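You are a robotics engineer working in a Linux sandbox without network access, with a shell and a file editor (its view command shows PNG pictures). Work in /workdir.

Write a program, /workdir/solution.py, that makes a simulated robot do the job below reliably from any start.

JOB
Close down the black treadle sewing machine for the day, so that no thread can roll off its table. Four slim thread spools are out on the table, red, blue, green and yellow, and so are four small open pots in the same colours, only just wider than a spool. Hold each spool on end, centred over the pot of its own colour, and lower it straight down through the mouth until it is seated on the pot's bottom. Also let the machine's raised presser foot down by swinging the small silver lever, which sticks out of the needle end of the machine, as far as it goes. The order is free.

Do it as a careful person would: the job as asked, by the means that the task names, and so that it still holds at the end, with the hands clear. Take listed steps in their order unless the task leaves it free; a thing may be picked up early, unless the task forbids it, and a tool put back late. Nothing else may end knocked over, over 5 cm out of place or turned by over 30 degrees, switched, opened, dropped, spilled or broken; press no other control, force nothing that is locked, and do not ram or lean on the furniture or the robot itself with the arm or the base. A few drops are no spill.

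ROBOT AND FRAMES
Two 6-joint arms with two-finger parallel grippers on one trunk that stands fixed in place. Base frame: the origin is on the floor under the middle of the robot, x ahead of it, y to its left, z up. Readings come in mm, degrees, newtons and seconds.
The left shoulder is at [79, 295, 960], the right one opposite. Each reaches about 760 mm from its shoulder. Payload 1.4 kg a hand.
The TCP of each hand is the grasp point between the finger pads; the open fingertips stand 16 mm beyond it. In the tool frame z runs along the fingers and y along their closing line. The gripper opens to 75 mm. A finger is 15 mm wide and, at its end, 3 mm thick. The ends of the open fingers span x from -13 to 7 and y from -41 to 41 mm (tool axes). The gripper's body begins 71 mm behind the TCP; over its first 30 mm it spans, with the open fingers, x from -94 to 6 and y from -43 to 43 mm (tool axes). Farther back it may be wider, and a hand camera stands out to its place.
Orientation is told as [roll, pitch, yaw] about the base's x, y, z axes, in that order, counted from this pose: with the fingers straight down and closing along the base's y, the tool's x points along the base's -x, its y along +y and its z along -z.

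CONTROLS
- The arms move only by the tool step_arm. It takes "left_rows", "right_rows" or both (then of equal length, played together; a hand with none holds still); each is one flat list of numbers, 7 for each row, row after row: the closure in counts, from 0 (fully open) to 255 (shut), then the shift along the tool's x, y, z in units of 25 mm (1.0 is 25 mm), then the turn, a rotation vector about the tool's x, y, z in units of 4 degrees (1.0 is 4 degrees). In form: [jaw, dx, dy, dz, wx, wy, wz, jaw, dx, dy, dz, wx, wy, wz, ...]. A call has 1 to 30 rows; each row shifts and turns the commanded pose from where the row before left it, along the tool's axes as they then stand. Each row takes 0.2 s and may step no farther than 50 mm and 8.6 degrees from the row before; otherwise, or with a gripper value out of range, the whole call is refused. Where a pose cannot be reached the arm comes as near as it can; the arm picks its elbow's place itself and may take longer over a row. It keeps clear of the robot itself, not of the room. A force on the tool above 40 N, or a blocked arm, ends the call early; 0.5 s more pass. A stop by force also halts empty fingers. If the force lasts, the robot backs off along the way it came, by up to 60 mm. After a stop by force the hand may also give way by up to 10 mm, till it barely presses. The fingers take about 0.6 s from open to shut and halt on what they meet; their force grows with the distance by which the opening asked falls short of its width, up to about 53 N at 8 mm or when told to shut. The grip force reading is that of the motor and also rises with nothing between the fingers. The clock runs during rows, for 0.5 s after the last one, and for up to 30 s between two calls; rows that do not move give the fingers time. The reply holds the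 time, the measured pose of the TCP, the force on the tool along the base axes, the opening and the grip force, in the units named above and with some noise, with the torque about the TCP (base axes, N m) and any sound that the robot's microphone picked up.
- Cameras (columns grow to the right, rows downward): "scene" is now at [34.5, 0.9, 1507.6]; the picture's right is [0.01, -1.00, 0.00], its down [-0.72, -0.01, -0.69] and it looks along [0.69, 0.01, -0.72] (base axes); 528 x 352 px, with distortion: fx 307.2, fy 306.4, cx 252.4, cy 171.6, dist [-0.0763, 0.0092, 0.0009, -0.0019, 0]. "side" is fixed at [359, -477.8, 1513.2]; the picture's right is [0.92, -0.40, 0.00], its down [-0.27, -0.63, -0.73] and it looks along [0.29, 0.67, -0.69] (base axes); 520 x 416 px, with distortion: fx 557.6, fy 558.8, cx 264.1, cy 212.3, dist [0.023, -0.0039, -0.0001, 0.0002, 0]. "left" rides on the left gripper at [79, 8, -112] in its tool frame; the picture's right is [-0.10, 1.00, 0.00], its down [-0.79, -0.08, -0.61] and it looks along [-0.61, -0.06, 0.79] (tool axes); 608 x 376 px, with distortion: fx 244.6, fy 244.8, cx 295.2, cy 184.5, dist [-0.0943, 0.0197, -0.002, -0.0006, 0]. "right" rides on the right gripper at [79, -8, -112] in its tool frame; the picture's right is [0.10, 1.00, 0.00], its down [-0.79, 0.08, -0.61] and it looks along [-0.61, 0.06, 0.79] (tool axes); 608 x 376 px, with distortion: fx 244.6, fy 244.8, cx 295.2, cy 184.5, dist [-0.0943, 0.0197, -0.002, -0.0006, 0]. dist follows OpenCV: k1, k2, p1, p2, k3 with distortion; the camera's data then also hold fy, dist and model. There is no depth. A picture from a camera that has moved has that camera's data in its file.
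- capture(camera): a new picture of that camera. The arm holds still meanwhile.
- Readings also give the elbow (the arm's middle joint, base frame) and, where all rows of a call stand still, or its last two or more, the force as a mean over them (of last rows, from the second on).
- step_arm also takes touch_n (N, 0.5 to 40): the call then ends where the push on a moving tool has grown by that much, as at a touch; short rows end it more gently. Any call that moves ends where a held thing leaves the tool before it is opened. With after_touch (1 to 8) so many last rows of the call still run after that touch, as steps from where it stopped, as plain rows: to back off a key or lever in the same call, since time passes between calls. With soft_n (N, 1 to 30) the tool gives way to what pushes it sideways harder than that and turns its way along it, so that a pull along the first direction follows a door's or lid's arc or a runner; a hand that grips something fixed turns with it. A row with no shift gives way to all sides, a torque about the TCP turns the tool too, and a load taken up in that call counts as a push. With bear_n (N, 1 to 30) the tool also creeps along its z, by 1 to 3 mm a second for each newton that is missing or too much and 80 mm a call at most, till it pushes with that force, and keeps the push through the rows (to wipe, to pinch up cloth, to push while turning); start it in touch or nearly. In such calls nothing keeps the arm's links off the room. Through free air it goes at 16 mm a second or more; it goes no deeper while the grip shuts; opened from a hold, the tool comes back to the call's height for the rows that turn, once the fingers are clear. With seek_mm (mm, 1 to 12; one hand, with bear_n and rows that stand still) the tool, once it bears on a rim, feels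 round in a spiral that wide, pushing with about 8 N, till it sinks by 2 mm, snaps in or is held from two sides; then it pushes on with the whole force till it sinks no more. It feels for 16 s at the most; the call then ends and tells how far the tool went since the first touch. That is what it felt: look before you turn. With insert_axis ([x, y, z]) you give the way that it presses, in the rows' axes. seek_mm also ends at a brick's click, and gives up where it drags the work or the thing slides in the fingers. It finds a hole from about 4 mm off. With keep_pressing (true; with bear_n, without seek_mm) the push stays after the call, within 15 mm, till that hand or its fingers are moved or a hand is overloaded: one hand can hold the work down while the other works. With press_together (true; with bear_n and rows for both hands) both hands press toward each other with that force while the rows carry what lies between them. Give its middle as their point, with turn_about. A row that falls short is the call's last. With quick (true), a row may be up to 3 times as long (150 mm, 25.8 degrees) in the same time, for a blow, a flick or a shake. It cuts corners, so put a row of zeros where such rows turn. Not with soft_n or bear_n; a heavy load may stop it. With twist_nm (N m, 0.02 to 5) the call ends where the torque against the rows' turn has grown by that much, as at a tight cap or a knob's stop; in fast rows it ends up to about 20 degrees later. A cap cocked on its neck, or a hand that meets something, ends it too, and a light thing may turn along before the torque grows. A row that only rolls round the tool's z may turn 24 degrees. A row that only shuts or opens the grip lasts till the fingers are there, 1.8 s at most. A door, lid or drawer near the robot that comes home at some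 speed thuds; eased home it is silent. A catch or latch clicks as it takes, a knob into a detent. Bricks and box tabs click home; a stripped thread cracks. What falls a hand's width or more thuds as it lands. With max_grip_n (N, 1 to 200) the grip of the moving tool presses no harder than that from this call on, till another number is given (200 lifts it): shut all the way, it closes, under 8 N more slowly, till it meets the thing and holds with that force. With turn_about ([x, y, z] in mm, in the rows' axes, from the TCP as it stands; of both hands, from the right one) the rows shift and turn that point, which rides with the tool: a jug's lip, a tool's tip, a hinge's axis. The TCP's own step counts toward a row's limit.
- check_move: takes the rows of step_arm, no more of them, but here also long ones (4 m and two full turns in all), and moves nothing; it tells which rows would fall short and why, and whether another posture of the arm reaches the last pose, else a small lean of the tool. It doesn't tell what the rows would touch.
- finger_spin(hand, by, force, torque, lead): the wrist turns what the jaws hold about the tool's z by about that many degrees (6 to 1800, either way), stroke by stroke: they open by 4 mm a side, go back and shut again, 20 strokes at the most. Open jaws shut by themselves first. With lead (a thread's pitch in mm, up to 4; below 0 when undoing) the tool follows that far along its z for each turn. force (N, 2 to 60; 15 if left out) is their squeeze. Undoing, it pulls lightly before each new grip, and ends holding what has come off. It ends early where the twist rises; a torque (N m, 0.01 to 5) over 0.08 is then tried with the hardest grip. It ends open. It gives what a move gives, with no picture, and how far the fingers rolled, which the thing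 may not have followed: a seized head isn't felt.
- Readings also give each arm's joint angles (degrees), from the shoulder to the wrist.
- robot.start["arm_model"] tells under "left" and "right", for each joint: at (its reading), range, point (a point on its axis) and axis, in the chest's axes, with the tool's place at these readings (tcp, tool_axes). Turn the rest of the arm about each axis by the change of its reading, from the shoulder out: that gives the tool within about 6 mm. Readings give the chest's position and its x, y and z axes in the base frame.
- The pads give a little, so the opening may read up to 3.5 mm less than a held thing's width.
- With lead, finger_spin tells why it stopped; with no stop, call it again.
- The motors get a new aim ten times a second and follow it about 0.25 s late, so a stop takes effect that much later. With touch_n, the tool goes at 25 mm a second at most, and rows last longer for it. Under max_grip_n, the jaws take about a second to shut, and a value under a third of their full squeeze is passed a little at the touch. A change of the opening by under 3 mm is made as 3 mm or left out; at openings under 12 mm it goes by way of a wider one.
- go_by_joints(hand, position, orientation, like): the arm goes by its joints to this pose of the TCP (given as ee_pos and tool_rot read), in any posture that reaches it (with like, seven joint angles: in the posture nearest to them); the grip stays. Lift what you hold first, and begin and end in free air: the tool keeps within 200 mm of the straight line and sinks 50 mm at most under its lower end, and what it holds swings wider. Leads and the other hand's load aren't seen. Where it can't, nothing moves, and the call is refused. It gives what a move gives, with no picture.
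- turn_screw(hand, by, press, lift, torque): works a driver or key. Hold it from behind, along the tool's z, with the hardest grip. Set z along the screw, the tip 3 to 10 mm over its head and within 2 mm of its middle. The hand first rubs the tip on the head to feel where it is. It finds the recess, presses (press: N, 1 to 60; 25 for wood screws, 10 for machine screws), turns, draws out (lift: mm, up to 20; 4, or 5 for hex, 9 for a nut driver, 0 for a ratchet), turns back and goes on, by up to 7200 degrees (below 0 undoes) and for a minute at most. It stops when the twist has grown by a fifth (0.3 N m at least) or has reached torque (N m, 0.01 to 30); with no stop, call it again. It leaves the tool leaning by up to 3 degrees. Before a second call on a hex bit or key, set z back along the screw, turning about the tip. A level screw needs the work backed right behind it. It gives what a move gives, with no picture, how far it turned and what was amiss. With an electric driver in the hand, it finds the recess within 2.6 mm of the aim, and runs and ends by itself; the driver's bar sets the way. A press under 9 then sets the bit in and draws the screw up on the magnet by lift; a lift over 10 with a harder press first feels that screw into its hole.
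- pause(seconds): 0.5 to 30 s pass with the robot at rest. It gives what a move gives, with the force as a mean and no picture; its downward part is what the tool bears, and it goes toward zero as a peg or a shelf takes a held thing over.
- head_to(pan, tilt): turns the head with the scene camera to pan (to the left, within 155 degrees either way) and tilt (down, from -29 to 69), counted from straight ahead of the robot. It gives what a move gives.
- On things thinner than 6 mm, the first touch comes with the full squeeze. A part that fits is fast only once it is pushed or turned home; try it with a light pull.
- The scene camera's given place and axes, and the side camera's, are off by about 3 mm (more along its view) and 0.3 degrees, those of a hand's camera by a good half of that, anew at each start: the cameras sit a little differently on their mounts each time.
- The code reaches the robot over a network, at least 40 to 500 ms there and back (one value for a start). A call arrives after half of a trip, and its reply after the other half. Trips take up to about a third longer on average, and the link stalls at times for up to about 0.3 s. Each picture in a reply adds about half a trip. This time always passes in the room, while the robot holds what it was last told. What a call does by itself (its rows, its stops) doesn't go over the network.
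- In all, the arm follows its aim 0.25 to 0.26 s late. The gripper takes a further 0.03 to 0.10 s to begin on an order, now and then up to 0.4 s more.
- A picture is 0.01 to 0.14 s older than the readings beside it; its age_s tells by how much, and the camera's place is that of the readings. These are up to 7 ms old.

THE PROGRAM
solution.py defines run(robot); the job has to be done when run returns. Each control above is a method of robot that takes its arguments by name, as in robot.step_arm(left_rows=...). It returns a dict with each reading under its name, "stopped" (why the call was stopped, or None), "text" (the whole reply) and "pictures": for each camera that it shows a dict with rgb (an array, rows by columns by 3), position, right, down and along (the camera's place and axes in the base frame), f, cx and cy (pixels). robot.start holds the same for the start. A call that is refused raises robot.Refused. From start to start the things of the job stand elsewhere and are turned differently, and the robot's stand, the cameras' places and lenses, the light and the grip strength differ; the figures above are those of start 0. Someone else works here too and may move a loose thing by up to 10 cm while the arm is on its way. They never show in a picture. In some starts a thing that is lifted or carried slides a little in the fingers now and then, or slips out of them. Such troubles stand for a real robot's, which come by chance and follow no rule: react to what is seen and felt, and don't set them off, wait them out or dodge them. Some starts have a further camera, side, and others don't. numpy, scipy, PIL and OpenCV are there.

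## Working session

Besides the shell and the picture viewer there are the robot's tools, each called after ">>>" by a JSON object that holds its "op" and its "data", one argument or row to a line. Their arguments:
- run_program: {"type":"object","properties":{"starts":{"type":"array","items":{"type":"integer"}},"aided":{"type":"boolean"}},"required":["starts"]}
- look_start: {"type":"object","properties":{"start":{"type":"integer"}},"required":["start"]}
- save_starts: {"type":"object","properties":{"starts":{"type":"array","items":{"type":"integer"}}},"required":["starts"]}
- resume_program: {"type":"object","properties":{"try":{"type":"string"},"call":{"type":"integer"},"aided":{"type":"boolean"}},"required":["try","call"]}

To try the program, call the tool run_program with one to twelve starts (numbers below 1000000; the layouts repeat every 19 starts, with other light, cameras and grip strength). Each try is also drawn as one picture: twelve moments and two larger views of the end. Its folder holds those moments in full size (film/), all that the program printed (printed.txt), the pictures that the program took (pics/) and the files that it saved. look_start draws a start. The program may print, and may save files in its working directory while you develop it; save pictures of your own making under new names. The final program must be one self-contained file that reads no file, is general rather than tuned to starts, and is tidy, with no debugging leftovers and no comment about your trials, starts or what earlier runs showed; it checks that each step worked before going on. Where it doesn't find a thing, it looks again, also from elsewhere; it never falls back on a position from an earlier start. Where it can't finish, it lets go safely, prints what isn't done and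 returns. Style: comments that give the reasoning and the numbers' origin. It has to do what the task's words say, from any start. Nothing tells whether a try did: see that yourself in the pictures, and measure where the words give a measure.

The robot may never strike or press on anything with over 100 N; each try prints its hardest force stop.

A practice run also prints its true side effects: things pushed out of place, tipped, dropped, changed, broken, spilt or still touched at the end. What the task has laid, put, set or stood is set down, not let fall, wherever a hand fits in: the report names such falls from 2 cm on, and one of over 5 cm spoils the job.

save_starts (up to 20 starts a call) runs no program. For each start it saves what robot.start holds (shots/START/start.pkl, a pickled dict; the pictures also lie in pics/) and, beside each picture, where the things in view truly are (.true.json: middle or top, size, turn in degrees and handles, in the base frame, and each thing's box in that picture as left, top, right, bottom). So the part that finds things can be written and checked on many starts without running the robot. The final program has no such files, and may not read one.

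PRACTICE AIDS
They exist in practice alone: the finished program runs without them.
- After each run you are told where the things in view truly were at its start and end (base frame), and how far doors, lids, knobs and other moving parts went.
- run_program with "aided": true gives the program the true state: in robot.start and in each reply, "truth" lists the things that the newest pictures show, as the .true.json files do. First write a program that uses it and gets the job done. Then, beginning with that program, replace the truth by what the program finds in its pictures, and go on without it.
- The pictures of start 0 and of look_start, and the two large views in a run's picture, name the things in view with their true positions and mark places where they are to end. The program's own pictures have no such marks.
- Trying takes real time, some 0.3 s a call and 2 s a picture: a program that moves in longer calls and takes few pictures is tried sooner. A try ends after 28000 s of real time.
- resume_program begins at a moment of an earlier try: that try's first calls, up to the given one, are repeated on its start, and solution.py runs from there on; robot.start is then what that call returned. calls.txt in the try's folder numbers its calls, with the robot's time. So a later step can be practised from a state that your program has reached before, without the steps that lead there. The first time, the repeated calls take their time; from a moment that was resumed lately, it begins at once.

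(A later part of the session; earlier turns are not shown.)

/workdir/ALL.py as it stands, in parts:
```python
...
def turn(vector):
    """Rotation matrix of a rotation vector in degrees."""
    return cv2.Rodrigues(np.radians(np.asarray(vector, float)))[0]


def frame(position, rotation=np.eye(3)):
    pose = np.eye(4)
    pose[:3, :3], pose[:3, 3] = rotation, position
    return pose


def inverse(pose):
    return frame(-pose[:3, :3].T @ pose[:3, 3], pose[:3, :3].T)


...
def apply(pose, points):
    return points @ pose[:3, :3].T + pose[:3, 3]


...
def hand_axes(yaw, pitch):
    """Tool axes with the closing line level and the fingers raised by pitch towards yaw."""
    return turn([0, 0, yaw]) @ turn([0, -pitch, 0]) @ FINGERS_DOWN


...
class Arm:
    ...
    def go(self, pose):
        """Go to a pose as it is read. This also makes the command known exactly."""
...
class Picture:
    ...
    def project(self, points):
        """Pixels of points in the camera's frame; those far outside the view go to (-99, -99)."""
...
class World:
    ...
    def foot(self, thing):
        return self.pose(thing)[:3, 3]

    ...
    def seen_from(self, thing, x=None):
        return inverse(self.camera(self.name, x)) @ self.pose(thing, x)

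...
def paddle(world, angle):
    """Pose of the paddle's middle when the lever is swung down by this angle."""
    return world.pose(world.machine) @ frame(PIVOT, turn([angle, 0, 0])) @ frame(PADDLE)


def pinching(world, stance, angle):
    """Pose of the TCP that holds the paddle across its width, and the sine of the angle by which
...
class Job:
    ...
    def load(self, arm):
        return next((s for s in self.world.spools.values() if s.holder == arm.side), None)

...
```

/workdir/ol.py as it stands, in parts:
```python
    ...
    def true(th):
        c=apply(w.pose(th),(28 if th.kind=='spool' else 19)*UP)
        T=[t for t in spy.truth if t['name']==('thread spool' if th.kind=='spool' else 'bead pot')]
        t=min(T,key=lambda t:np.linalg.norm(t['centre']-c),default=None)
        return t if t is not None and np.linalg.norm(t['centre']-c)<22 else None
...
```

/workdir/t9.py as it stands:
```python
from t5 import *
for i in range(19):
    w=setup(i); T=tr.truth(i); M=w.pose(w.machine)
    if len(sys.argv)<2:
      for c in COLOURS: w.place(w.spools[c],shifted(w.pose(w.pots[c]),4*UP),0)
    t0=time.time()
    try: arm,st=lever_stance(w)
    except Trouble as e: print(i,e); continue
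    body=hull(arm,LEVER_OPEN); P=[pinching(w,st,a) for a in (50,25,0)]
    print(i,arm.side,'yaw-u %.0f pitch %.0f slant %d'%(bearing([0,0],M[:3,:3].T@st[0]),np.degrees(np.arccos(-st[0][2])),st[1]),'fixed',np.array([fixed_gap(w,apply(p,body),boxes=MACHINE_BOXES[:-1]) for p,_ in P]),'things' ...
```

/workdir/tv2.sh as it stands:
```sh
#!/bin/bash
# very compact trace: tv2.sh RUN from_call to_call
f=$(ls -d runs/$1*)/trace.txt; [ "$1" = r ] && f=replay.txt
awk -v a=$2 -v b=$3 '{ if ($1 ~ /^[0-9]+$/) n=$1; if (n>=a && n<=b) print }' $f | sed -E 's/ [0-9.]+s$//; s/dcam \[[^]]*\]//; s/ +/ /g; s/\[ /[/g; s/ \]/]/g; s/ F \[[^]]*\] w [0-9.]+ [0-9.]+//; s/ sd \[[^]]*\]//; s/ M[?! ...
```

```bash
cd /workdir && cat x3.py; ./tv2.sh 013_start4 480 502 ''; ./tv2.sh 012_start0 0 999 '' | grep -A40 lower_foot | head -60; grep -l lower_foot runs/*/trace.txt
```

```text
import an2
_l2=World.look
def _tl(self,name):
    if name!='scene' and not getattr(self,'fixed',0):
        self.fixed=1
        self.place(self.machine,frame([716.,218,760],turn([0,0,-45])),0)
        for c,k,f,_ in an2.objects(0): self.place((self.spools if k=='spool' else self.pots)[c],frame(f),0.3*self.STANDING)
        c0=self.contours
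        def cont(thing,pose,clear):
            if thing.kind=='machine' and not getattr(self,'draw',0): return []
            return c0(thing,pose,clear)
        self.contours=cont
    return _l2(self,name)
World.look=_tl
_ov=overlay
def overlay(w):
    im=_ov(w); p=w.picture; S=2
    V=w.seen_from(w.machine)
    L=V@frame(PIVOT,turn([50,0,0]))
    def line(T,a,b,col):
        q=p.project(apply(T,np.linspace(a,b,8))); q=((q+.5)*S-.5)*16
        cv2.polylines(im,[q.round().astype(np.int32)],False,col,1,cv2.LINE_AA,4)
    def box(T,lo,hi,col):
        C=np.array(list(itertools.product(*zip(lo,hi))),float)
        for a in C:
            for b in C:
                if (a!=b).sum()==1 and (a<=b).all(): line(T,a,b,col)
    box(L,[-8,-74,8.5],[8,-52,15.5],(0,255,0)); line(L,[0,0,0],[0,-53,10],(0,255,0))
    box(V,*MACHINE_BOXES[3],(255,255,0)); box(V,[17,-77,113],[47,-52,143],(255,0,0))
    return im
def EXPERIMENT(job):
    for side, arm in job.arms.items():
        arm.go(PARKED[side])
    job.survey()
    job.lower_foot()
_ov2=overlay
def overlay(w):
    w.draw=1; im=_ov2(w); w.draw=0; print(w.name,w.camera(w.name)[:3,3]); return im
480 LOOK left bs14/17 gs10/10 bp59/71 gp?6/8 yp14/14 | rel [1. 0.2 4.5] tilt [-0.8 -0.3] inhand [-5.8 0.1 4.9]
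481 step R 3 t830 [678.2, -175.9, 825.7] 
482 step R 14 t834 [677.7, -176.7, 868.8] 
483 LOOK right gs23/26 ys25/27 gp41/43 yp61/64 
484 LOOK left bs15/17 gs10/10 ys8/9 bp53/69 gp?7/9 yp14/14 
 est rs[477.4 61.5 763.6] bs[548.6 -49.5 763.7] gs[633. -107.4 763.7] ys[683.6 -183.6 764.1] rp[477.5 59.7 760.] bp[547.5 -51. 760.] gp[633.1 -106.9 760.] yp[683.5 -183.6 760.] M [751. 103.7 760.] jar
== lower_foot
485 go_b R 0 t838 [677.8, -176.2, 869.2] 
486 step R 30 t845 [397.3, -313.9, 1028.9] 
487 step R 15 t849 [305.6, -320.7, 1007.1] 
488 step L 3 t850 [480.5, 4.4, 908.0] 
489 go_b L 0 t852 [480.5, 4.4, 908.0] 
490 step L 21 t857 [644.6, 98.3, 879.5] 
491 LOOK left 
492 step L 15 t861 [681.9, 88.1, 853.7] 
493 LOOK left 
494 step L 10 t865 [698.7, 80.8, 842.4] 
495 LOOK left 
496 step L 7 {'max_grip_n': 35} t868 [698.4, 80.1, 842.0] 
497 step L 6 t870 [692.4, 72.3, 861.0] 
 pull 5 angle 30.0 off [1.6 0.3 0.1] lag [0.9 -2.1 -1.2 -4.1 -1.1 1.1] [33.1]
498 step L 6 t872 [689.3, 71.8, 882.6] 
 pull 5.0 angle 11.0 off [0.6 2.4 -0.2] lag [0.4 -2.2 -1.2 -5.8 0.3 1.1] [15.3]
499 step L 6 t874 [690.4, 76.1, 899.1] heard: click
 pull 5.0 angle -4.0 off [-0.2 5. -1.2] lag [0. -2.1 -1.2 -6.8 1.4 1.4] [1.0]
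500 step L 6 t876 [690.9, 76.9, 900.2] 
 pull 5.0 angle -5.0 off [0. 5.6 -1.2] lag [-0. -2.1 -1.5 -6.4 1.5 1.6] [-0.0]
501 step L 6 t879 [689.1, 78.1, 896.8] stopped in row 6 (left hand): the arm was blocked (hand on something outside); the commanded pose is now the measured one
TROUBLE in lower_foot the left arm was stopped: stopped in row 6 (left hand): the arm was blocked (hand on something outside); the commanded pose is now the measured one
Traceback (most recent call last):
 File "solution.py", line 1560, in run
 try: (globals().get('EXPERIMENT') or Job.run)(Job(Spy(robot)))
 ~~~~~~~~~~~~~~~~~~~~~~~~~~~~~~~~~~~~~~~~^^^^^^^^^^^^^^^^^
 File "solution.py", line 1477, in run
 self.lower_foot()
 ~~~~~~~~~~~~~~~^^
 File "solution.py", line 1552, in g
 try: return f(self, *a, **k)
 ~^^^^^^^^^^^^^^^
 File "solution.py", line 1457, in lower_foot
 self.swing_lever(arm, stance)
 ~~~~~~~~~~~~~~~~^^^^^^^^^^^^^
 File "solution.py", line 1428, in swing_lever
 ease_to(arm.straining(world.joints_for(arm, pinching(world, stance, aim)[0]), pull * along))
 ~~~~~~~^^^^^^^^^^^^^^^^^^^^^^^^^^^^^^^^^^^^^^^^^^^^^^^^^^^^^^^^^^^^^^^^^^^^^^^^^^^^^^^^^^^^^
 File "solution.py", line 1422, in ease_to
 self.check(arm, arm.send(list(arm.command + eased(3)[:, None] * (command - arm.command))))
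 ~~~~~~~~~~^^^^^^^^^^^^^^^^^^^^^^^^^^^^^^^^^^^^^^^^^^^^^^^^^^^^^^^^^^^^^^^^^^^^^^^^^^^^^^^^
 File "solution.py", line 1196, in check
 raise Trouble(f"the {arm.side} arm was stopped: {stopped}")
<run_path>.Trouble: the left arm was stopped: stopped in row 6 (left hand): the arm was blocked (hand on something outside); the commanded pose is now the measured one

WALL 2646 cpu 61 {'go_by_joints': (25, 86), 'head_to': (1, 2), 'capture': (230, 531), 'step_arm': (245, 1971)}
== lower_foot
7 step L 3 t10 [250.5, 480.7, 1049.3] 
8 go_b L 0 t11 [250.5, 480.7, 1049.4] 
9 step L 30 t18 [605.5, 249.0, 894.9] 
10 step L 8 t20 [616.8, 209.3, 880.8] 
11 LOOK left yp49/56 
12 step L 15 t24 [648.0, 188.7, 850.0] 
13 LOOK left yp54/63 
14 step L 10 t28 [664.4, 184.5, 838.8] 
15 LOOK left yp60/69 
16 step L 7 {'max_grip_n': 45} t30 [665.4, 182.6, 839.7] 
17 LOOK left yp56/65 
18 step L 12 t34 [660.0, 176.0, 853.9] 
 pull 2 angle 35.5 off [0.6 -1.1 0.1] lag [0.4 -1.1 -0.7 -0.4 -0.1 1.4] [36.7]
19 step L 12 t37 [657.0, 173.1, 869.6] 
 pull 2 angle 22.0 off [0.3 -1.1 0.1] lag [0.3 -1.2 -0.7 -1. 0.6 1.3] [22.9]
20 step L 12 t40 [656.9, 172.7, 886.0] 
 pull 2 angle 8.5 off [0.2 -1.3 0.2] lag [0.1 -1.2 -0.6 -1.7 0.9 0.9] [9.2]
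21 step L 12 t43 [658.3, 174.5, 896.6] heard: click
 pull 2 angle -0.5 off [0. -0.8 0.2] lag [-0.1 -1.2 -0.8 -1.8 1. 0.6] [-0.0]
22 step L 12 t46 [658.3, 175.0, 896.8] 
 pull 2 angle -1.0 off [-0.1 -0.4 -0.2] lag [-0. -1.2 -0.9 -1.7 1. 0.5] [-0.0]
23 step L 12 t50 [659.7, 176.9, 898.0] 
 pull 6 angle -2.0 off [1. 1.3 -0.2] lag [-0.3 -2.8 -2. -6.1 1.1 1.2] [-0.0]
24 step_arm REFUSED row 1 steps farther than a row can; nothing moved
Traceback (most recent call last):
 File "solution.py", line 1559, in run
 try: (globals().get('EXPERIMENT') or Job.run)(Job(Spy(robot)))
 ~~~~~~~~~~~~~~~~~~~~~~~~~~~~~~~~~~~~~~~~^^^^^^^^^^^^^^^^^
 File "solution.py", line 1577, in EXPERIMENT
 job.lower_foot()
 ~~~~~~~~~~~~~~^^
 File "solution.py", line 1551, in g
 try: return f(self, *a, **k)
 ~^^^^^^^^^^^^^^^
 File "solution.py", line 1455, in lower_foot
 self.follow(arm, [arm.q], free=False)
 ~~~~~~~~~~~^^^^^^^^^^^^^^^^^^^^^^^^^^
 File "solution.py", line 1182, in follow
 stopped = arm.follow(path, **options)
 File "solution.py", line 1567, in _dfollow
 r = _follow(self, path, **k)
 File "solution.py", line 270, in follow
 stopped = self.send(commands + [path[-1] + rest], **options)
 File "solution.py", line 249, in send
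 reply = self.hear(self.robot.step_arm(**{self.side + "_rows": rows}, **options))
 ~~~~~~~~~~~~~~~~~~~^^^^^^^^^^^^^^^^^^^^^^^^^^^^^^^^^^^^^^^^^^
 File "solution.py", line 1505, in call
 try: r = getattr(self.robot, name)(**kw)
 ~~~~~~~~~~~~~~~~~~~~~~~~~^^^^^^
Refused: row 1 steps farther than a row can; nothing moved

WALL 157 cpu 5 {'go_by_joints': (3, 11), 'head_to': (1, 3), 'capture': (7, 14), 'step_arm': (12, 123)}
runs/011_start0/trace.txt
runs/011_start10/trace.txt
runs/012_start0/trace.txt
runs/012_start12/trace.txt
runs/013_start10/trace.txt
runs/013_start4/trace.txt
```

```bash
cd /workdir && cat ol.py; cat t16.py; python3 - <<'E'
import json
for t in json.load(open('shots/4/pics/000_scene.true.json')) if True else []:
    print(t)
E
```

```text
"""open-loop replay of the estimator: ol.py RUN... [-v]; prints errors against truth while a spool is held"""
import sys,glob,pickle,numpy as np,os
import replay
from multiprocessing import Pool
def go(run,verbose=False,hook=None):
    G=replay.load(); G['TRACE']='/tmp/ol_%s.txt'%run; globals().update({k:G[k] for k in ('apply','inverse','UP','World','shifted','unit','frame')})
    fake=replay.Fake(run); spy=G['Spy'](fake); job=G['Job'](spy); w=job.world; log=fake.log
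    while log[fake.k+1][0]!='head_to': n,kw,_=log[fake.k+1]; job.arms['left'].hear(getattr(spy,n)(**kw))
    job.survey(); rows=[]; out=[]; grips=0
    def true(th):
        c=apply(w.pose(th),(28 if th.kind=='spool' else 19)*UP)
        T=[t for t in spy.truth if t['name']==('thread spool' if th.kind=='spool' else 'bead pot')]
        t=min(T,key=lambda t:np.linalg.norm(t['centre']-c),default=None)
        return t if t is not None and np.linalg.norm(t['centre']-c)<22 else None
    while fake.k+1<len(log):
        n,kw,r=log[fake.k+1]
        if isinstance(r,str): fake.k+=1; spy.n+=1; continue
        if n=='capture':
            seen,missing=w.look(kw['camera'])
            if hook: hook(G,job,w,spy)
            for c,s in w.spools.items():
                if s.holder and true(s) and w.pots[c].anchor is not None and true(w.pots[c]):
                    p=w.pots[c]; ts,tp=true(s),true(p); tool=w.tool(job.arms[s.holder]); o=unit(tool[:3,2]*[1,1,0]); B=np.array([o,np.cross(UP,o),UP])
                    rel=apply(w.pose(s),28*UP)-apply(w.pose(p),19*UP); err=B@(rel-(np.array(ts['centre'])-tp['centre']))
                    tilt=np.degrees(B[:2]@w.pose(s)[:3,2])
                    th=apply(inverse(tool),apply(w.pose(s),28*UP)-B.T@err)
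                    rows.append([grips,spy.n,kw['camera']==s.holder,np.hypot(*rel[:2]),rel[2]+19-28-38,*err,*tilt,ts.get('tilt',np.nan),*th,s in w.moved,p in w.moved,s in seen,s in missing])
                    if verbose: print(spy.n,kw['camera'],c,w.counts.get(s),'MOVED'*(s in w.moved),'POT'*(p in w.moved),'h %.1f'%rows[-1][4],'err',err,'tilt',tilt,ts.get('tilt'),'true in hand',th)
            continue
        job.arms['left'].hear(getattr(spy,n)(**kw)); w.follow_arms()
        if n=='step_arm':
            side='left' if 'left_rows' in kw else 'right'; arm=job.arms[side]; jaw=kw[side+'_rows'][-7]; s=job.load(arm)
            if jaw==255 and not s and kw.get('max_grip_n'):
                s=min((t for t in w.spools.values() if t.anchor is not None),key=lambda t:np.linalg.norm(w.foot(t)+50*UP-w.tool(arm)[:3,3]))
                if np.linalg.norm(w.foot(s)+50*UP-w.tool(arm)[:3,3])<25 and arm.opening>17:
                    grips+=1
                    if hasattr(job,'gripped'): job.gripped(arm,s)
                    else: w.attach(s,side); w.loosen(s,[0.7,2.5,0.7,2,1,0])
            elif s and (jaw<200 or arm.opening<15):
                p=w.pots[s.colour]
                if arm.opening<15: s.anchor=s.holder=None
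                elif np.linalg.norm((w.foot(s)-w.foot(p))[:2])<10: w.place(s,shifted(w.pose(p),4*UP),[1.5,1.5,3,2,2,0]); s.seated=True
                else: w.place(s,frame(np.r_[w.foot(s)[:2],760]),3*World.STANDING)
            elif s:
                p=w.pots[s.colour]
                if p.anchor is not None and np.linalg.norm((w.foot(s)-w.foot(p))[:2])<15 and min(w.foot(s)[2],getattr(s,'lastz',1e9))<760+39.5: w.loosen(p,1.0*World.STANDING)
                s.lastz=w.foot(s)[2]
    return np.array(rows,float)
if __name__=='__main__':
    runs=[os.path.basename(d) for a in sys.argv[1:] if a[0]!='-' for d in sorted(glob.glob(f'runs/{a}*' if a.isdigit() else f'runs/{a}'))]
    if '-v' in sys.argv: go(runs[0],True); sys.exit()
    np.set_printoptions(precision=1,suppress=True,linewidth=200); allr=[]
    with Pool(2) as pool: res=pool.map(go,runs)
    for run,R in zip(runs,res):
        for g in sorted(set(R[:,0])) if len(R) else []:
            r=R[R[:,0]==g]; near=r[(r[:,3]<15)&(r[:,4]>2)&(r[:,4]<14)&(r[:,2]==0)]
            if not len(near): continue
            dt=near[:,10]-np.hypot(near[:,8],near[:,9]); allr.append(np.c_[near[:,5:8],dt][:8])
            print(run,int(r[0,1]),'n',len(near),'err',near[:,5:8].mean(0),'sd',near[:,5:8].std(0),'tilt true-est %.1f'%dt.mean(),'moved',r[r[:,14]>0,1].astype(int),'pot',r[r[:,15]>0,1].astype(int),'unseen',int((r[:,16]==0).sum()),'inhand range',np.ptp(r[:,11:14],axis=0))
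    A=np.vstack(allr); np.set_printoptions(precision=2); print('mean',A.mean(0),'sd',A.std(0),'rms',np.sqrt((A**2).mean(0)))
# overlays from the open-loop replay: t16.py RUN n1,n2 [crop]
import sys,numpy as np,ol,cv2
from PIL import Image
want=[int(x) for x in sys.argv[2].split(',')]; tiles=[]
def hook(G,job,w,spy):
    if spy.n in want:
        im=G['overlay'](w); print(spy.n,w.name,{G['short'](t):c for t,c in w.counts.items()},'swell',w.x[96:].round(2))
        if len(sys.argv)>3:
            s=[t for t in w.things if t.holder] or [w.spools[sys.argv[3]]]; c=(w.picture.project(G['apply'](w.seen_from(s[0]),np.zeros((1,3))))[0]*2).astype(int)
            im=cv2.copyMakeBorder(im,300,300,300,300,0)[c[1]+100:c[1]+500,c[0]+50:c[0]+550]
        tiles.append(im if len(sys.argv)>3 else cv2.resize(im,(1000,618),interpolation=cv2.INTER_AREA))
    if spy.n>=max(want):
        k=3 if len(sys.argv)>3 else 2
        while len(tiles)%k and len(tiles)>k: tiles.append(tiles[0]*0)
        Image.fromarray(np.vstack([np.hstack(tiles[i:i+k]) for i in range(0,len(tiles),k)])).save('v/z.png'); sys.exit()
ol.go(sys.argv[1],hook=hook)
time_s
things
```

```bash
cd /workdir && cat > t21.py <<'E'
# lever overlays from the open-loop replay: t21.py RUN n1,n2
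import sys,numpy as np,ol,cv2,itertools
from PIL import Image
want=[int(x) for x in sys.argv[2].split(',')]; tiles=[]
def draw(G,w,angle=50):
    g=type('g',(),G); apply=G['apply']; frame=G['frame']; turn=G['turn']
    im=G['overlay'](w); p=w.picture; S=2
    V=w.seen_from(w.machine); L=V@frame(G['PIVOT'],turn([angle,0,0]))
    def line(T,a,b,col):
        q=p.project(apply(T,np.linspace(a,b,8))); q=((q+.5)*S-.5)*16
        cv2.polylines(im,[q.round().astype(np.int32)],False,col,1,cv2.LINE_AA,4)
    def box(T,lo,hi,col):
        C=np.array(list(itertools.product(*zip(lo,hi))),float)
        for a in C:
            for b in C:
                if (a!=b).sum()==1 and (a<=b).all(): line(T,a,b,col)
    box(L,G['PADDLE']-G['PADDLE_HALF'],G['PADDLE']+G['PADDLE_HALF'],(0,255,0))
    box(V,*G['MACHINE_BOXES'][3],(255,255,0))
    return im
def hook(G,job,w,spy):
    if spy.n in want:
        print(spy.n,w.name,w.counts.get(w.machine),w.foot(w.machine),[t for t in spy.truth if 'lever' in t['name']], 'paddle',G['paddle'](w,50)[:3,3])
        tiles.append(cv2.resize(draw(G,w),(1000,618),interpolation=cv2.INTER_AREA)[::-1,::-1])
    if spy.n>=max(want):
        while len(tiles)%2 and len(tiles)>2: tiles.append(tiles[0]*0)
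        Image.fromarray(np.vstack([np.hstack(tiles[i:i+2]) for i in range(0,len(tiles),2)])).save('v/z.png'); sys.exit()
if __name__=='__main__': ol.go(sys.argv[1],hook=hook)
E
OMP_NUM_THREADS=1 python3 t21.py 013_start4 491,493,495 2>&1 | tail
```

```text
491 left (61, 61) [749.6 103.4 760. ] [{'name': 'treadle machine foot lever', 'centre': [722.0, 88.0, 847.0], 'handles': [[709.0, 79.0, 836.0]], 'moves': 'turns', 'axis': [0.71, -0.71, 0.0], 'pivot': [751.0, 112.0, 874.0], 'now': 50.0, 'shut_open': [0.0, 50.0]}] paddle [707.6  70.1 836.2]
493 left (57, 57) [749.7 103.4 760. ] [{'name': 'treadle machine foot lever', 'centre': [722.0, 88.0, 847.0], 'handles': [[709.0, 79.0, 836.0]], 'moves': 'turns', 'axis': [0.71, -0.71, 0.0], 'pivot': [751.0, 112.0, 874.0], 'now': 50.0, 'shut_open': [0.0, 50.0]}] paddle [707.7  70.1 836.2]
495 left (57, 57) [749.9 103.3 760. ] [{'name': 'treadle machine foot lever', 'centre': [722.0, 88.0, 847.0], 'handles': [[709.0, 79.0, 836.0]], 'moves': 'turns', 'axis': [0.71, -0.71, 0.0], 'pivot': [751.0, 112.0, 874.0], 'now': 50.0, 'shut_open': [0.0, 50.0]}] paddle [707.9  70.  836.2]
```

View /workdir/v/z.png

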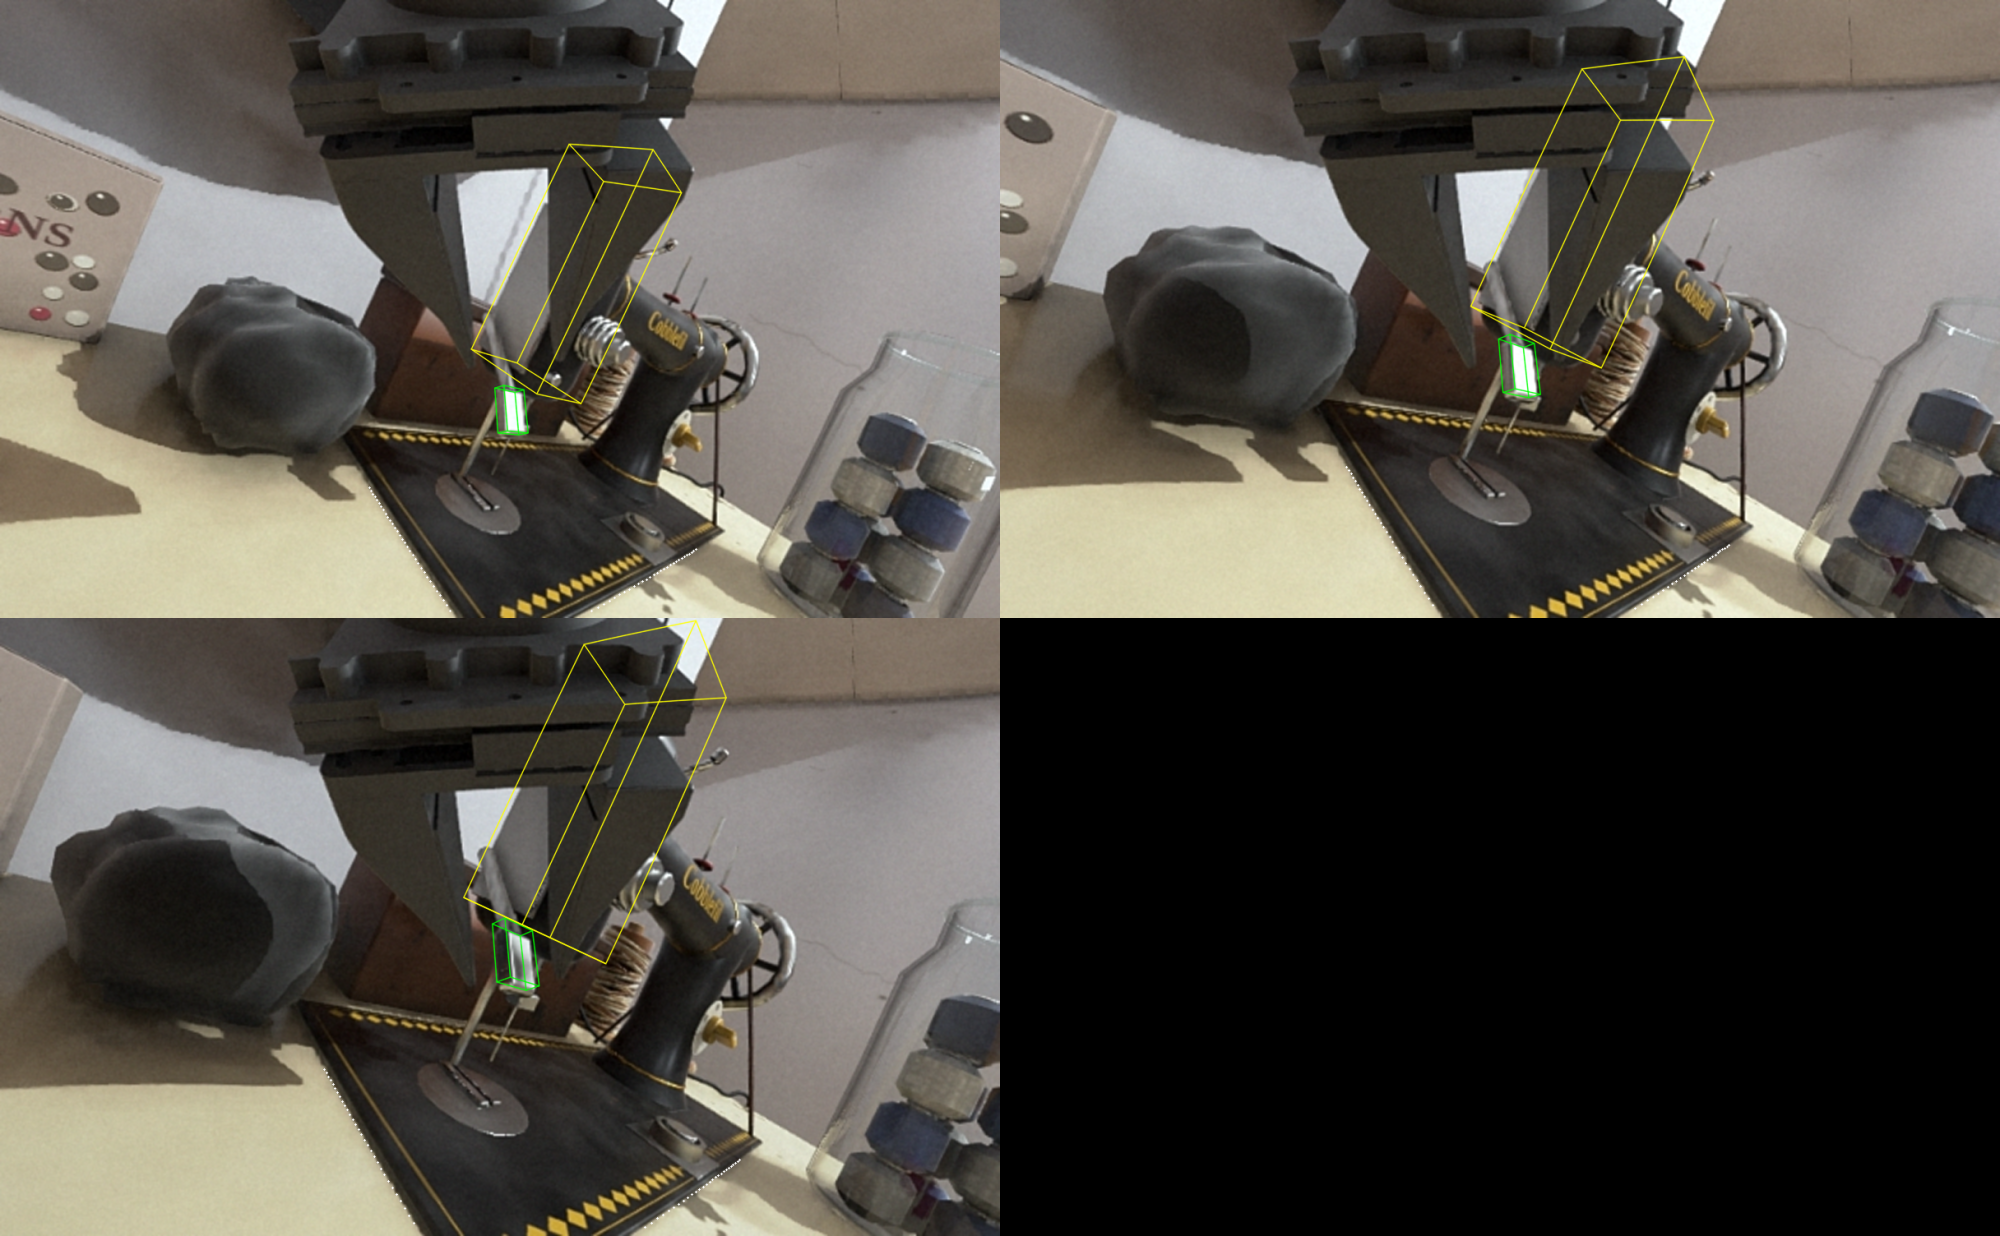

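```bash
cd /workdir && for r in 011_start0 011_start10 012_start12 013_start10; do echo "## $r"; sed -n '/lower_foot/,$p' runs/$r/trace.txt | grep -E "pull|max_grip|click|stopped|TROUB" | sed -E 's/ +/ /g' | cut -c1-170 | head -16; done; sed -n '/lower_foot/,$p' runs/013_start4/trace.txt | grep -E "^49[6-9]" | cut -c1-170;  sed -n '/lower_foot/,$p' runs/012_start0/trace.txt | grep -E "^(1[6-9]|2[0-3]) step" | cut -c1-170; python3 t9.py 2>&1 | tail -20
```

```text
## 011_start0
10 step L 7 {'max_grip_n': 10} t22 [250.6, 480.2, 1050.0] F [1.42, 0.28, 1.0] w 0.0 0.1 
28 step L 7 t54 [689.3, 166.8, 844.2] F [-5.2, 0.1, 2.8] w 0.0 0.1 stopped in row 5 (left hand): the force on the tool passed its limit at 42 N (the readings are from aft
## 011_start10
TROUBLE in lower_foot no hand has the reach and the room for the lever
## 012_start12
19 step R 7 {'max_grip_n': 45} t44 [692.5, -44.3, 836.8] F [-1.2, -0.76, -0.07] w 17.2 40.2 
 pull 2 angle 41.5 off [-1.5 1.4 -1.1] lag [ 0.2 -1.8 -0.4 -0.1 1.4 0.2] [43.3]
 pull 2 angle 35.5 off [-2.2 1.2 -0.6] lag [ 0.3 -1.8 -0.5 -0.9 1.8 0. ] [37.1]
 pull 2 angle 30.5 off [-2.4 1.2 -0.8] lag [ 0.2 -1.9 -0.6 -1.2 1.8 0.1] [32.6]
 pull 2 angle 27.0 off [-2.6 1.1 -0.8] lag [ 0.1 -1.7 -1.5 -0.8 2. 0.2] [29.3]
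 pull 6 angle 15.0 off [-2.5 0.6 0.2] lag [-0.2 -2.9 -1.6 -6.3 2.5 1.5] [17.7]
 stopped = arm.follow(path, **options)
 stopped = self.send(commands + [path[-1] + rest], **options)
## 013_start10
540 step L 7 {'max_grip_n': 35} t796 [697.5, -46.5, 849.3] F [5.72, -3.44, 0.19] w 17.6 30.9 
 pull 5 angle 37.5 off [ 0.8 -3.2 0.6] lag [ 0.3 -4.1 0.8 -4.5 -0.3 0.7] [40.9]
 pull 5.0 angle 28.0 off [ 0.6 -1.7 0.4] lag [ 0.2 -3.8 -0.9 -4.4 -0. -0.1] [31.2]
543 step L 6 t802 [685.5, -46.6, 874.9] F [-0.8, 0.5, -1.2] w 17.6 32.6 stopped in row 6 (left hand): the arm was blocked (hand on something outside); the commanded pose 
TROUBLE in lower_foot the left arm was stopped: stopped in row 6 (left hand): the arm was blocked (hand on something outside); the commanded pose is now the measured one
 ease_to(arm.straining(world.joints_for(arm, pinching(world, stance, aim)[0]), pull * along))
 raise Trouble(f"the {arm.side} arm was stopped: {stopped}")
<run_path>.Trouble: the left arm was stopped: stopped in row 6 (left hand): the arm was blocked (hand on something outside); the commanded pose is now the measured one
496 step L 7 {'max_grip_n': 35} t868 [698.4, 80.1, 842.0] F [0.34, 0.36, -0.24] w 12.7 33.2 
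497 step L 6  t870 [692.4, 72.3, 861.0] F [8.0, 0.8, -3.9] w 12.0 29.2 
498 step L 6  t872 [689.3, 71.8, 882.6] F [10.5, -1.7, -2.1] w 10.9 27.1 
499 step L 6  t874 [690.4, 76.1, 899.1] F [-0.4, 0.4, -2.8] w 10.4 29.0  heard: click
16 step L 7 {'max_grip_n': 45} t30 [665.4, 182.6, 839.7] F [-0.05, 0.68, -0.04] w 15.8 40.7 
18 step L 12  t34 [660.0, 176.0, 853.9] F [1.3, 1.6, -1.6] w 16.0 42.0 
19 step L 12  t37 [657.0, 173.1, 869.6] F [-0.1, 2.5, -2.6] w 15.8 40.8 
20 step L 12  t40 [656.9, 172.7, 886.0] F [3.1, -0.1, -2.0] w 15.6 39.7 
21 step L 12  t43 [658.3, 174.5, 896.6] F [-4.4, 1.7, -3.6] w 15.4 38.0  heard: click
22 step L 12  t46 [658.3, 175.0, 896.8] F [5.2, -0.3, -2.0] w 15.4 38.3 
23 step L 12  t50 [659.7, 176.9, 898.0] F [0.2, 1.3, -4.3] w 15.4 38.6 
0 left yaw-u 27 pitch 55 slant -48 fixed [4.5 8.4 5.1] things 79.0 askew [0.1 1.  3.5] slack [27.2 28.8 29. ] 1.7s
1 left yaw-u 28 pitch 55 slant -48 fixed [4.5 8.4 5.1] things 73.0 askew [0.6 1.4 3.3] slack [24.8 26.6 27.1] 1.8s
2 left yaw-u 27 pitch 55 slant -48 fixed [4.5 8.4 5.1] things 55.0 askew [0.1 1.  3.5] slack [27.2 28.8 29. ] 1.6s
3 left yaw-u 28 pitch 55 slant -48 fixed [4.5 8.4 5.1] things 36.0 askew [0.6 1.4 3.3] slack [24.8 26.6 27.1] 1.8s
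4 left yaw-u 26 pitch 55 slant -48 fixed [4.5 8.4 5.1] things 44.0 askew [0.7 0.4 3.8] slack [14.  16.5 17.3] 1.5s
5 left yaw-u 27 pitch 55 slant -48 fixed [4.5 8.4 5.1] things 55.0 askew [0.1 1.  3.5] slack [27.2 28.8 29. ] 1.7s
6 left yaw-u 27 pitch 55 slant -48 fixed [4.5 8.4 5.1] things 76.0 askew [0.1 1.  3.5] slack [27.2 28.8 29. ] 1.7s
7 left yaw-u 27 pitch 55 slant -48 fixed [4.5 8.4 5.1] things 53.0 askew [0.1 1.  3.5] slack [27.2 28.8 29. ] 1.7s
8 left yaw-u 27 pitch 55 slant -48 fixed [4.5 8.4 5.1] things 80.0 askew [0.1 1.  3.5] slack [27.2 28.8 29. ] 1.7s
9 left yaw-u 27 pitch 55 slant -48 fixed [4.5 8.4 5.1] things 57.0 askew [0.1 1.  3.5] slack [27.2 28.8 29. ] 1.7s
10 left yaw-u 41 pitch 75 slant -48 fixed [1.5 9.9 7.4] things 9.0 askew [ 0.3  6.7 17. ] slack [5.5 9.3 8.4] 2.0s
11 left yaw-u 28 pitch 55 slant -48 fixed [4.5 8.4 5.1] things 47.0 askew [0.6 1.4 3.3] slack [24.8 26.6 27.1] 1.8s
12 left yaw-u 55 pitch 65 slant -32 fixed [2.4 9.  4.5] things 21.0 askew [ 0.1  4.2 12.5] slack [4.5 9.  8. ] 1.9s
13 left yaw-u 28 pitch 55 slant -48 fixed [4.5 8.4 5.1] things 40.0 askew [0.6 1.4 3.3] slack [24.8 26.6 27.1] 1.7s
14 left yaw-u 27 pitch 55 slant -48 fixed [4.5 8.4 5.1] things 58.0 askew [0.1 1.  3.5] slack [27.2 28.8 29. ] 1.7s
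15 left yaw-u 26 pitch 55 slant -48 fixed [4.5 8.4 5.1] things 62.0 askew [0.7 0.4 3.8] slack [14.  16.5 17.3] 1.5s
16 left yaw-u 27 pitch 55 slant -48 fixed [4.5 8.4 5.1] things 77.0 askew [0.1 1.  3.5] slack [27.2 28.8 29. ] 1.7s
17 left yaw-u 27 pitch 55 slant -48 fixed [4.5 8.4 5.1] things 64.0 askew [0.1 1.  3.5] slack [27.2 28.8 29. ] 1.7s
18 left yaw-u 28 pitch 55 slant -48 fixed [4.5 8.4 5.1] things 47.0 askew [0.6 1.4 3.3] slack [24.8 26.6 27.1] 1.9s
```

```bash
cd /workdir && cat t9.py | head -30; cat > t22.py <<'E'
import replay,numpy as np
G=replay.load(); globals().update(G)
class W:
    machine=None
    def pose(s,t): return frame([716,218,760],turn([0,0,-45]))
w=W()
for yawu,pitch,slant in ((27,55,-48),(41,75,-48),(55,65,-32),(41,55,-32)):
  st=hand_axes(-45+yawu,pitch)[:,2],slant
  print(yawu,pitch,slant)
  for a in (50,25,0):
    T=inverse(pinching(w,st,a)[0])@paddle(w,a)
    C=[apply(T,np.array([[sx*8,-11,sz*3],[sx*8,11,sz*3]])) for sx in(-1,1) for sz in (-1,1)]
    C.sort(key=lambda c:c[:,1].mean())
    print('  ',a,'edgeA',C[0][0],C[0][1],'edgeB',C[-1][0],C[-1][1])
E
python3 t22.py
```

```text
from t5 import *
for i in range(19):
    w=setup(i); T=tr.truth(i); M=w.pose(w.machine)
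    if len(sys.argv)<2:
      for c in COLOURS: w.place(w.spools[c],shifted(w.pose(w.pots[c]),4*UP),0)
    t0=time.time()
    try: arm,st=lever_stance(w)
    except Trouble as e: print(i,e); continue
    body=hull(arm,LEVER_OPEN); P=[pinching(w,st,a) for a in (50,25,0)]
    print(i,arm.side,'yaw-u %.0f pitch %.0f slant %d'%(bearing([0,0],M[:3,:3].T@st[0]),np.degrees(np.arccos(-st[0][2])),st[1]),'fixed',np.array([fixed_gap(w,apply(p,body),boxes=MACHINE_BOXES[:-1]) for p,_ in P]),'things',min(thing_gap(w,apply(q,body),t) for t in w.things for q in (P[0][0],drawn_back(P[0][0]))).round(),'askew',np.degrees([l for _,l in P]),'slack',np.array([arm.slack(arm.ik(p)) for p,_ in P]),'%.1fs'%(time.time()-t0))
27 55 -48
   50 edgeA [ 5.9 -8.2 16.2] [-15.7  -8.2  11.8] edgeB [7.5 6.9 8.5] [-14.1   6.9   4. ]
   25 edgeA [ 7.4 -8.3 13.8] [-14.5  -8.3  15.9] edgeB [6.7 7.  6.2] [-15.2   6.9   8.2]
   0 edgeA [ 8.2 -8.2 11.9] [-12.2  -7.6  20.1] edgeB [5.2 6.5 3.6] [-15.2   7.   11.8]
41 75 -48
   50 edgeA [ 7.8 -8.2 12.9] [-13.7  -8.2  17.5] edgeB [6.2 6.9 5.2] [-15.4   6.9   9.8]
   25 edgeA [ 8.3 -8.2 11.3] [-11.2  -7.   21.6] edgeB [4.6 6.1 2.7] [-14.9   7.3  12.9]
   0 edgeA [ 8.1 -8.4 10.7] [-8.4 -4.1 24.7] edgeB [2.9 4.3 0.6] [-13.6   8.6  14.5]
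55 65 -32
   50 edgeA [ 7.2 -9.2 10.9] [-14.5  -9.2  14.3] edgeB [6.7 7.5 7.7] [-15.    7.5  11. ]
   25 edgeA [ 7.1 -9.3  8.6] [-12.1  -8.6  19.5] edgeB [5.4 7.2 4.5] [-13.7   7.9  15.4]
   0 edgeA [  5.9 -10.    7.5] [-8.4 -6.4 23.8] edgeB [3.3 5.9 1.7] [-11.    9.5  18. ]
41 55 -32
   50 edgeA [ 6.8 -8.8 14. ] [-15.1  -9.1  11.9] edgeB [7.1 7.4 8.8] [-14.8   7.2   6.7]
   25 edgeA [ 7.3 -9.1 11.4] [-14.   -8.4  16.7] edgeB [6.5 7.1 6. ] [-14.9   7.8  11.3]
   0 edgeA [ 6.9 -9.6  9.5] [-11.5  -6.9  21.4] edgeB [5.  6.2 3.1] [-13.3   8.8  14.9]
```

```bash
cd /workdir && cp -r src src_bak2 && for v in "-1, -6.0, 0|0, 0, 7" "-1, -7.0, 0|0, 0, 6" "-2, -7.0, 0|0, 0, 7"; do a=${v%|*}; b=${v#*|}; sed -i -E "s/np.array\(\[-?[0-9]+, -[0-9.]+, 0\]\)\) - axes @ \[[^]]*\]/np.array([$a])) - axes @ [$b]/" src/f_plan.py; echo "#### $v"; grep -n "return frame(apply(middle" src/f_plan.py; python3 t22.py | head -4; sed 's/range(19)/(0,4,10,12)/' t9.py > /tmp/t9b.py; PYTHONPATH=. python3 /tmp/t9b.py; done
```

```text
#### -1, -6.0, 0|0, 0, 7
180:    return frame(apply(middle, np.array([-1, -6.0, 0])) - axes @ [0, 0, 7], axes), abs(across @ fingers)
27 55 -48
   50 edgeA [ 4.  -8.2 12.6] [-17.6  -8.2   8.2] edgeB [5.5 6.9 4.9] [-16.    6.9   0.4]
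   25 edgeA [ 5.4 -8.3 11.1] [-16.5  -8.3  13.1] edgeB [4.7 7.  3.4] [-17.2   6.9   5.5]
   0 edgeA [ 6.4 -8.1 10. ] [-14.   -7.6  18.2] edgeB [3.4 6.6 1.8] [-17.    7.1   9.9]
#### -1, -7.0, 0|0, 0, 6
180:    return frame(apply(middle, np.array([-1, -7.0, 0])) - axes @ [0, 0, 6], axes), abs(across @ fingers)
27 55 -48
   50 edgeA [ 3.  -8.2 11.4] [-18.6  -8.2   7. ] edgeB [4.6 6.9 3.7] [-17.    6.9  -0.8]
   25 edgeA [ 4.4 -8.3 10.2] [-17.5  -8.3  12.2] edgeB [3.7 7.  2.5] [-18.2   6.9   4.6]
   0 edgeA [ 5.5 -8.1  9.4] [-15.   -7.5  17.5] edgeB [2.5 6.6 1.1] [-17.9   7.1   9.3]
#### -2, -7.0, 0|0, 0, 7
180:    return frame(apply(middle, np.array([-2, -7.0, 0])) - axes @ [0, 0, 7], axes), abs(across @ fingers)
27 55 -48
   50 edgeA [ 2.8 -8.9 13.1] [-18.7  -8.9   8.7] edgeB [4.4 6.2 5.4] [-17.1   6.2   1. ]
   25 edgeA [ 4.5 -9.  11.9] [-17.4  -9.   14. ] edgeB [3.8 6.3 4.3] [-18.2   6.3   6.4]
   0 edgeA [ 5.7 -8.7 11.1] [-14.7  -8.2  19.3] edgeB [2.8 6.  2.9] [-17.6   6.5  11. ]Traceback (most recent call last):
  File "/tmp/t9b.py", line 1, in <module>
    from t5 import *
  File "/workdir/t5.py", line 1, in <module>
    from lib import *
  File "/workdir/lib.py", line 3, in <module>
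    exec(compile(''.join(open(f).read() for f in PARTS),'all','exec'))
    ~~~~^^^^^^^^^^^^^^^^^^^^^^^^^^^^^^^^^^^^^^^^^^^^^^^^^^^^^^^^^^^^^^
  File "all", line 11, in <module>
ModuleNotFoundError: No module named 'cv2'
Traceback (most recent call last):
  File "/tmp/t9b.py", line 1, in <module>
    from t5 import *
  File "/workdir/t5.py", line 1, in <module>
    from lib import *
  File "/workdir/lib.py", line 3, in <module>
    exec(compile(''.join(open(f).read() for f in PARTS),'all','exec'))
    ~~~~^^^^^^^^^^^^^^^^^^^^^^^^^^^^^^^^^^^^^^^^^^^^^^^^^^^^^^^^^^^^^^
  File "all", line 11, in <module>
ModuleNotFoundError: No module named 'cv2'
Traceback (most recent call last):
  File "/tmp/t9b.py", line 1, in <module>
    from t5 import *
  File "/workdir/t5.py", line 1, in <module>
    from lib import *
  File "/workdir/lib.py", line 3, in <module>
    exec(compile(''.join(open(f).read() for f in PARTS),'all','exec'))
    ~~~~^^^^^^^^^^^^^^^^^^^^^^^^^^^^^^^^^^^^^^^^^^^^^^^^^^^^^^^^^^^^^^
  File "all", line 11, in <module>
ModuleNotFoundError: No module named 'cv2'
```

```bash
cd /workdir && sed 's/range(19)/(0,4,10,12)/' t9.py > t9b.py; for v in "-1, -3.0, 0|0, 0, 7" "-1, -4.0, 0|0, 0, 6" "-2, -4.0, 0|0, 0, 7"; do a=${v%|*}; b=${v#*|}; sed -i -E "s/np.array\(\[-?[0-9]+, -[0-9.]+, 0\]\)\) - axes @ \[[^]]*\]/np.array([$a])) - axes @ [$b]/" src/f_plan.py; echo "#### $v";  python3 t9b.py; done
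```

```text
#### -1, -3.0, 0|0, 0, 7
0 left yaw-u 27 pitch 60 slant -48 fixed [3.4 7.2 3.3] things 73.0 askew [2.8 3.  8.2] slack [29.6 31.2 31.4] 1.8s
4 left yaw-u 26 pitch 60 slant -48 fixed [3.5 7.1 3.3] things 33.0 askew [3.7 3.6 8.5] slack [17.6 19.8 20.6] 1.6s
10 left yaw-u 41 pitch 75 slant -48 fixed [1.5 8.9 5.7] things 10.0 askew [ 0.3  6.7 17. ] slack [3.9 8.  7.1] 2.0s
12 left yaw-u 55 pitch 65 slant -32 fixed [2.6 6.6 3.3] things 21.0 askew [ 0.1  4.2 12.5] slack [2.7 7.7 6.7] 2.0s
#### -1, -4.0, 0|0, 0, 6
0 left yaw-u 34 pitch 60 slant -48 fixed [3.3 6.8 3.3] things 56.0 askew [2.2 0.7 6.1] slack [30.4 32.1 32.5] 1.8s
4 left yaw-u 33 pitch 60 slant -48 fixed [3.4 6.8 3.3] things 21.0 askew [1.3 0.  6.5] slack [17.8 20.3 21.1] 1.6s
10 left yaw-u 41 pitch 75 slant -48 fixed [0.6 9.1 5. ] things 10.0 askew [ 0.3  6.7 17. ] slack [3.8 8.  7.1] 2.0s
12 left yaw-u 55 pitch 65 slant -32 fixed [2.9 6.6 2.8] things 21.0 askew [ 0.1  4.2 12.5] slack [2.5 7.7 6.7] 1.9s
#### -2, -4.0, 0|0, 0, 7
0 left yaw-u 27 pitch 60 slant -48 fixed [4.3 8.2 4.7] things 72.0 askew [2.8 3.  8.2] slack [29.9 31.4 31.7] 1.7s
4 left yaw-u 26 pitch 60 slant -48 fixed [4.4 8.2 4.7] things 32.0 askew [3.7 3.6 8.5] slack [17.9 20.1 20.9] 1.6s
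10 left yaw-u 41 pitch 75 slant -48 fixed [0.8 9.8 6.7] things 10.0 askew [ 0.3  6.7 17. ] slack [4.4 8.5 7.6] 2.0s
12 left yaw-u 55 pitch 65 slant -32 fixed [3.3 7.8 4.3] things 20.0 askew [ 0.1  4.2 12.5] slack [3.3 8.3 7.3] 2.0s
```

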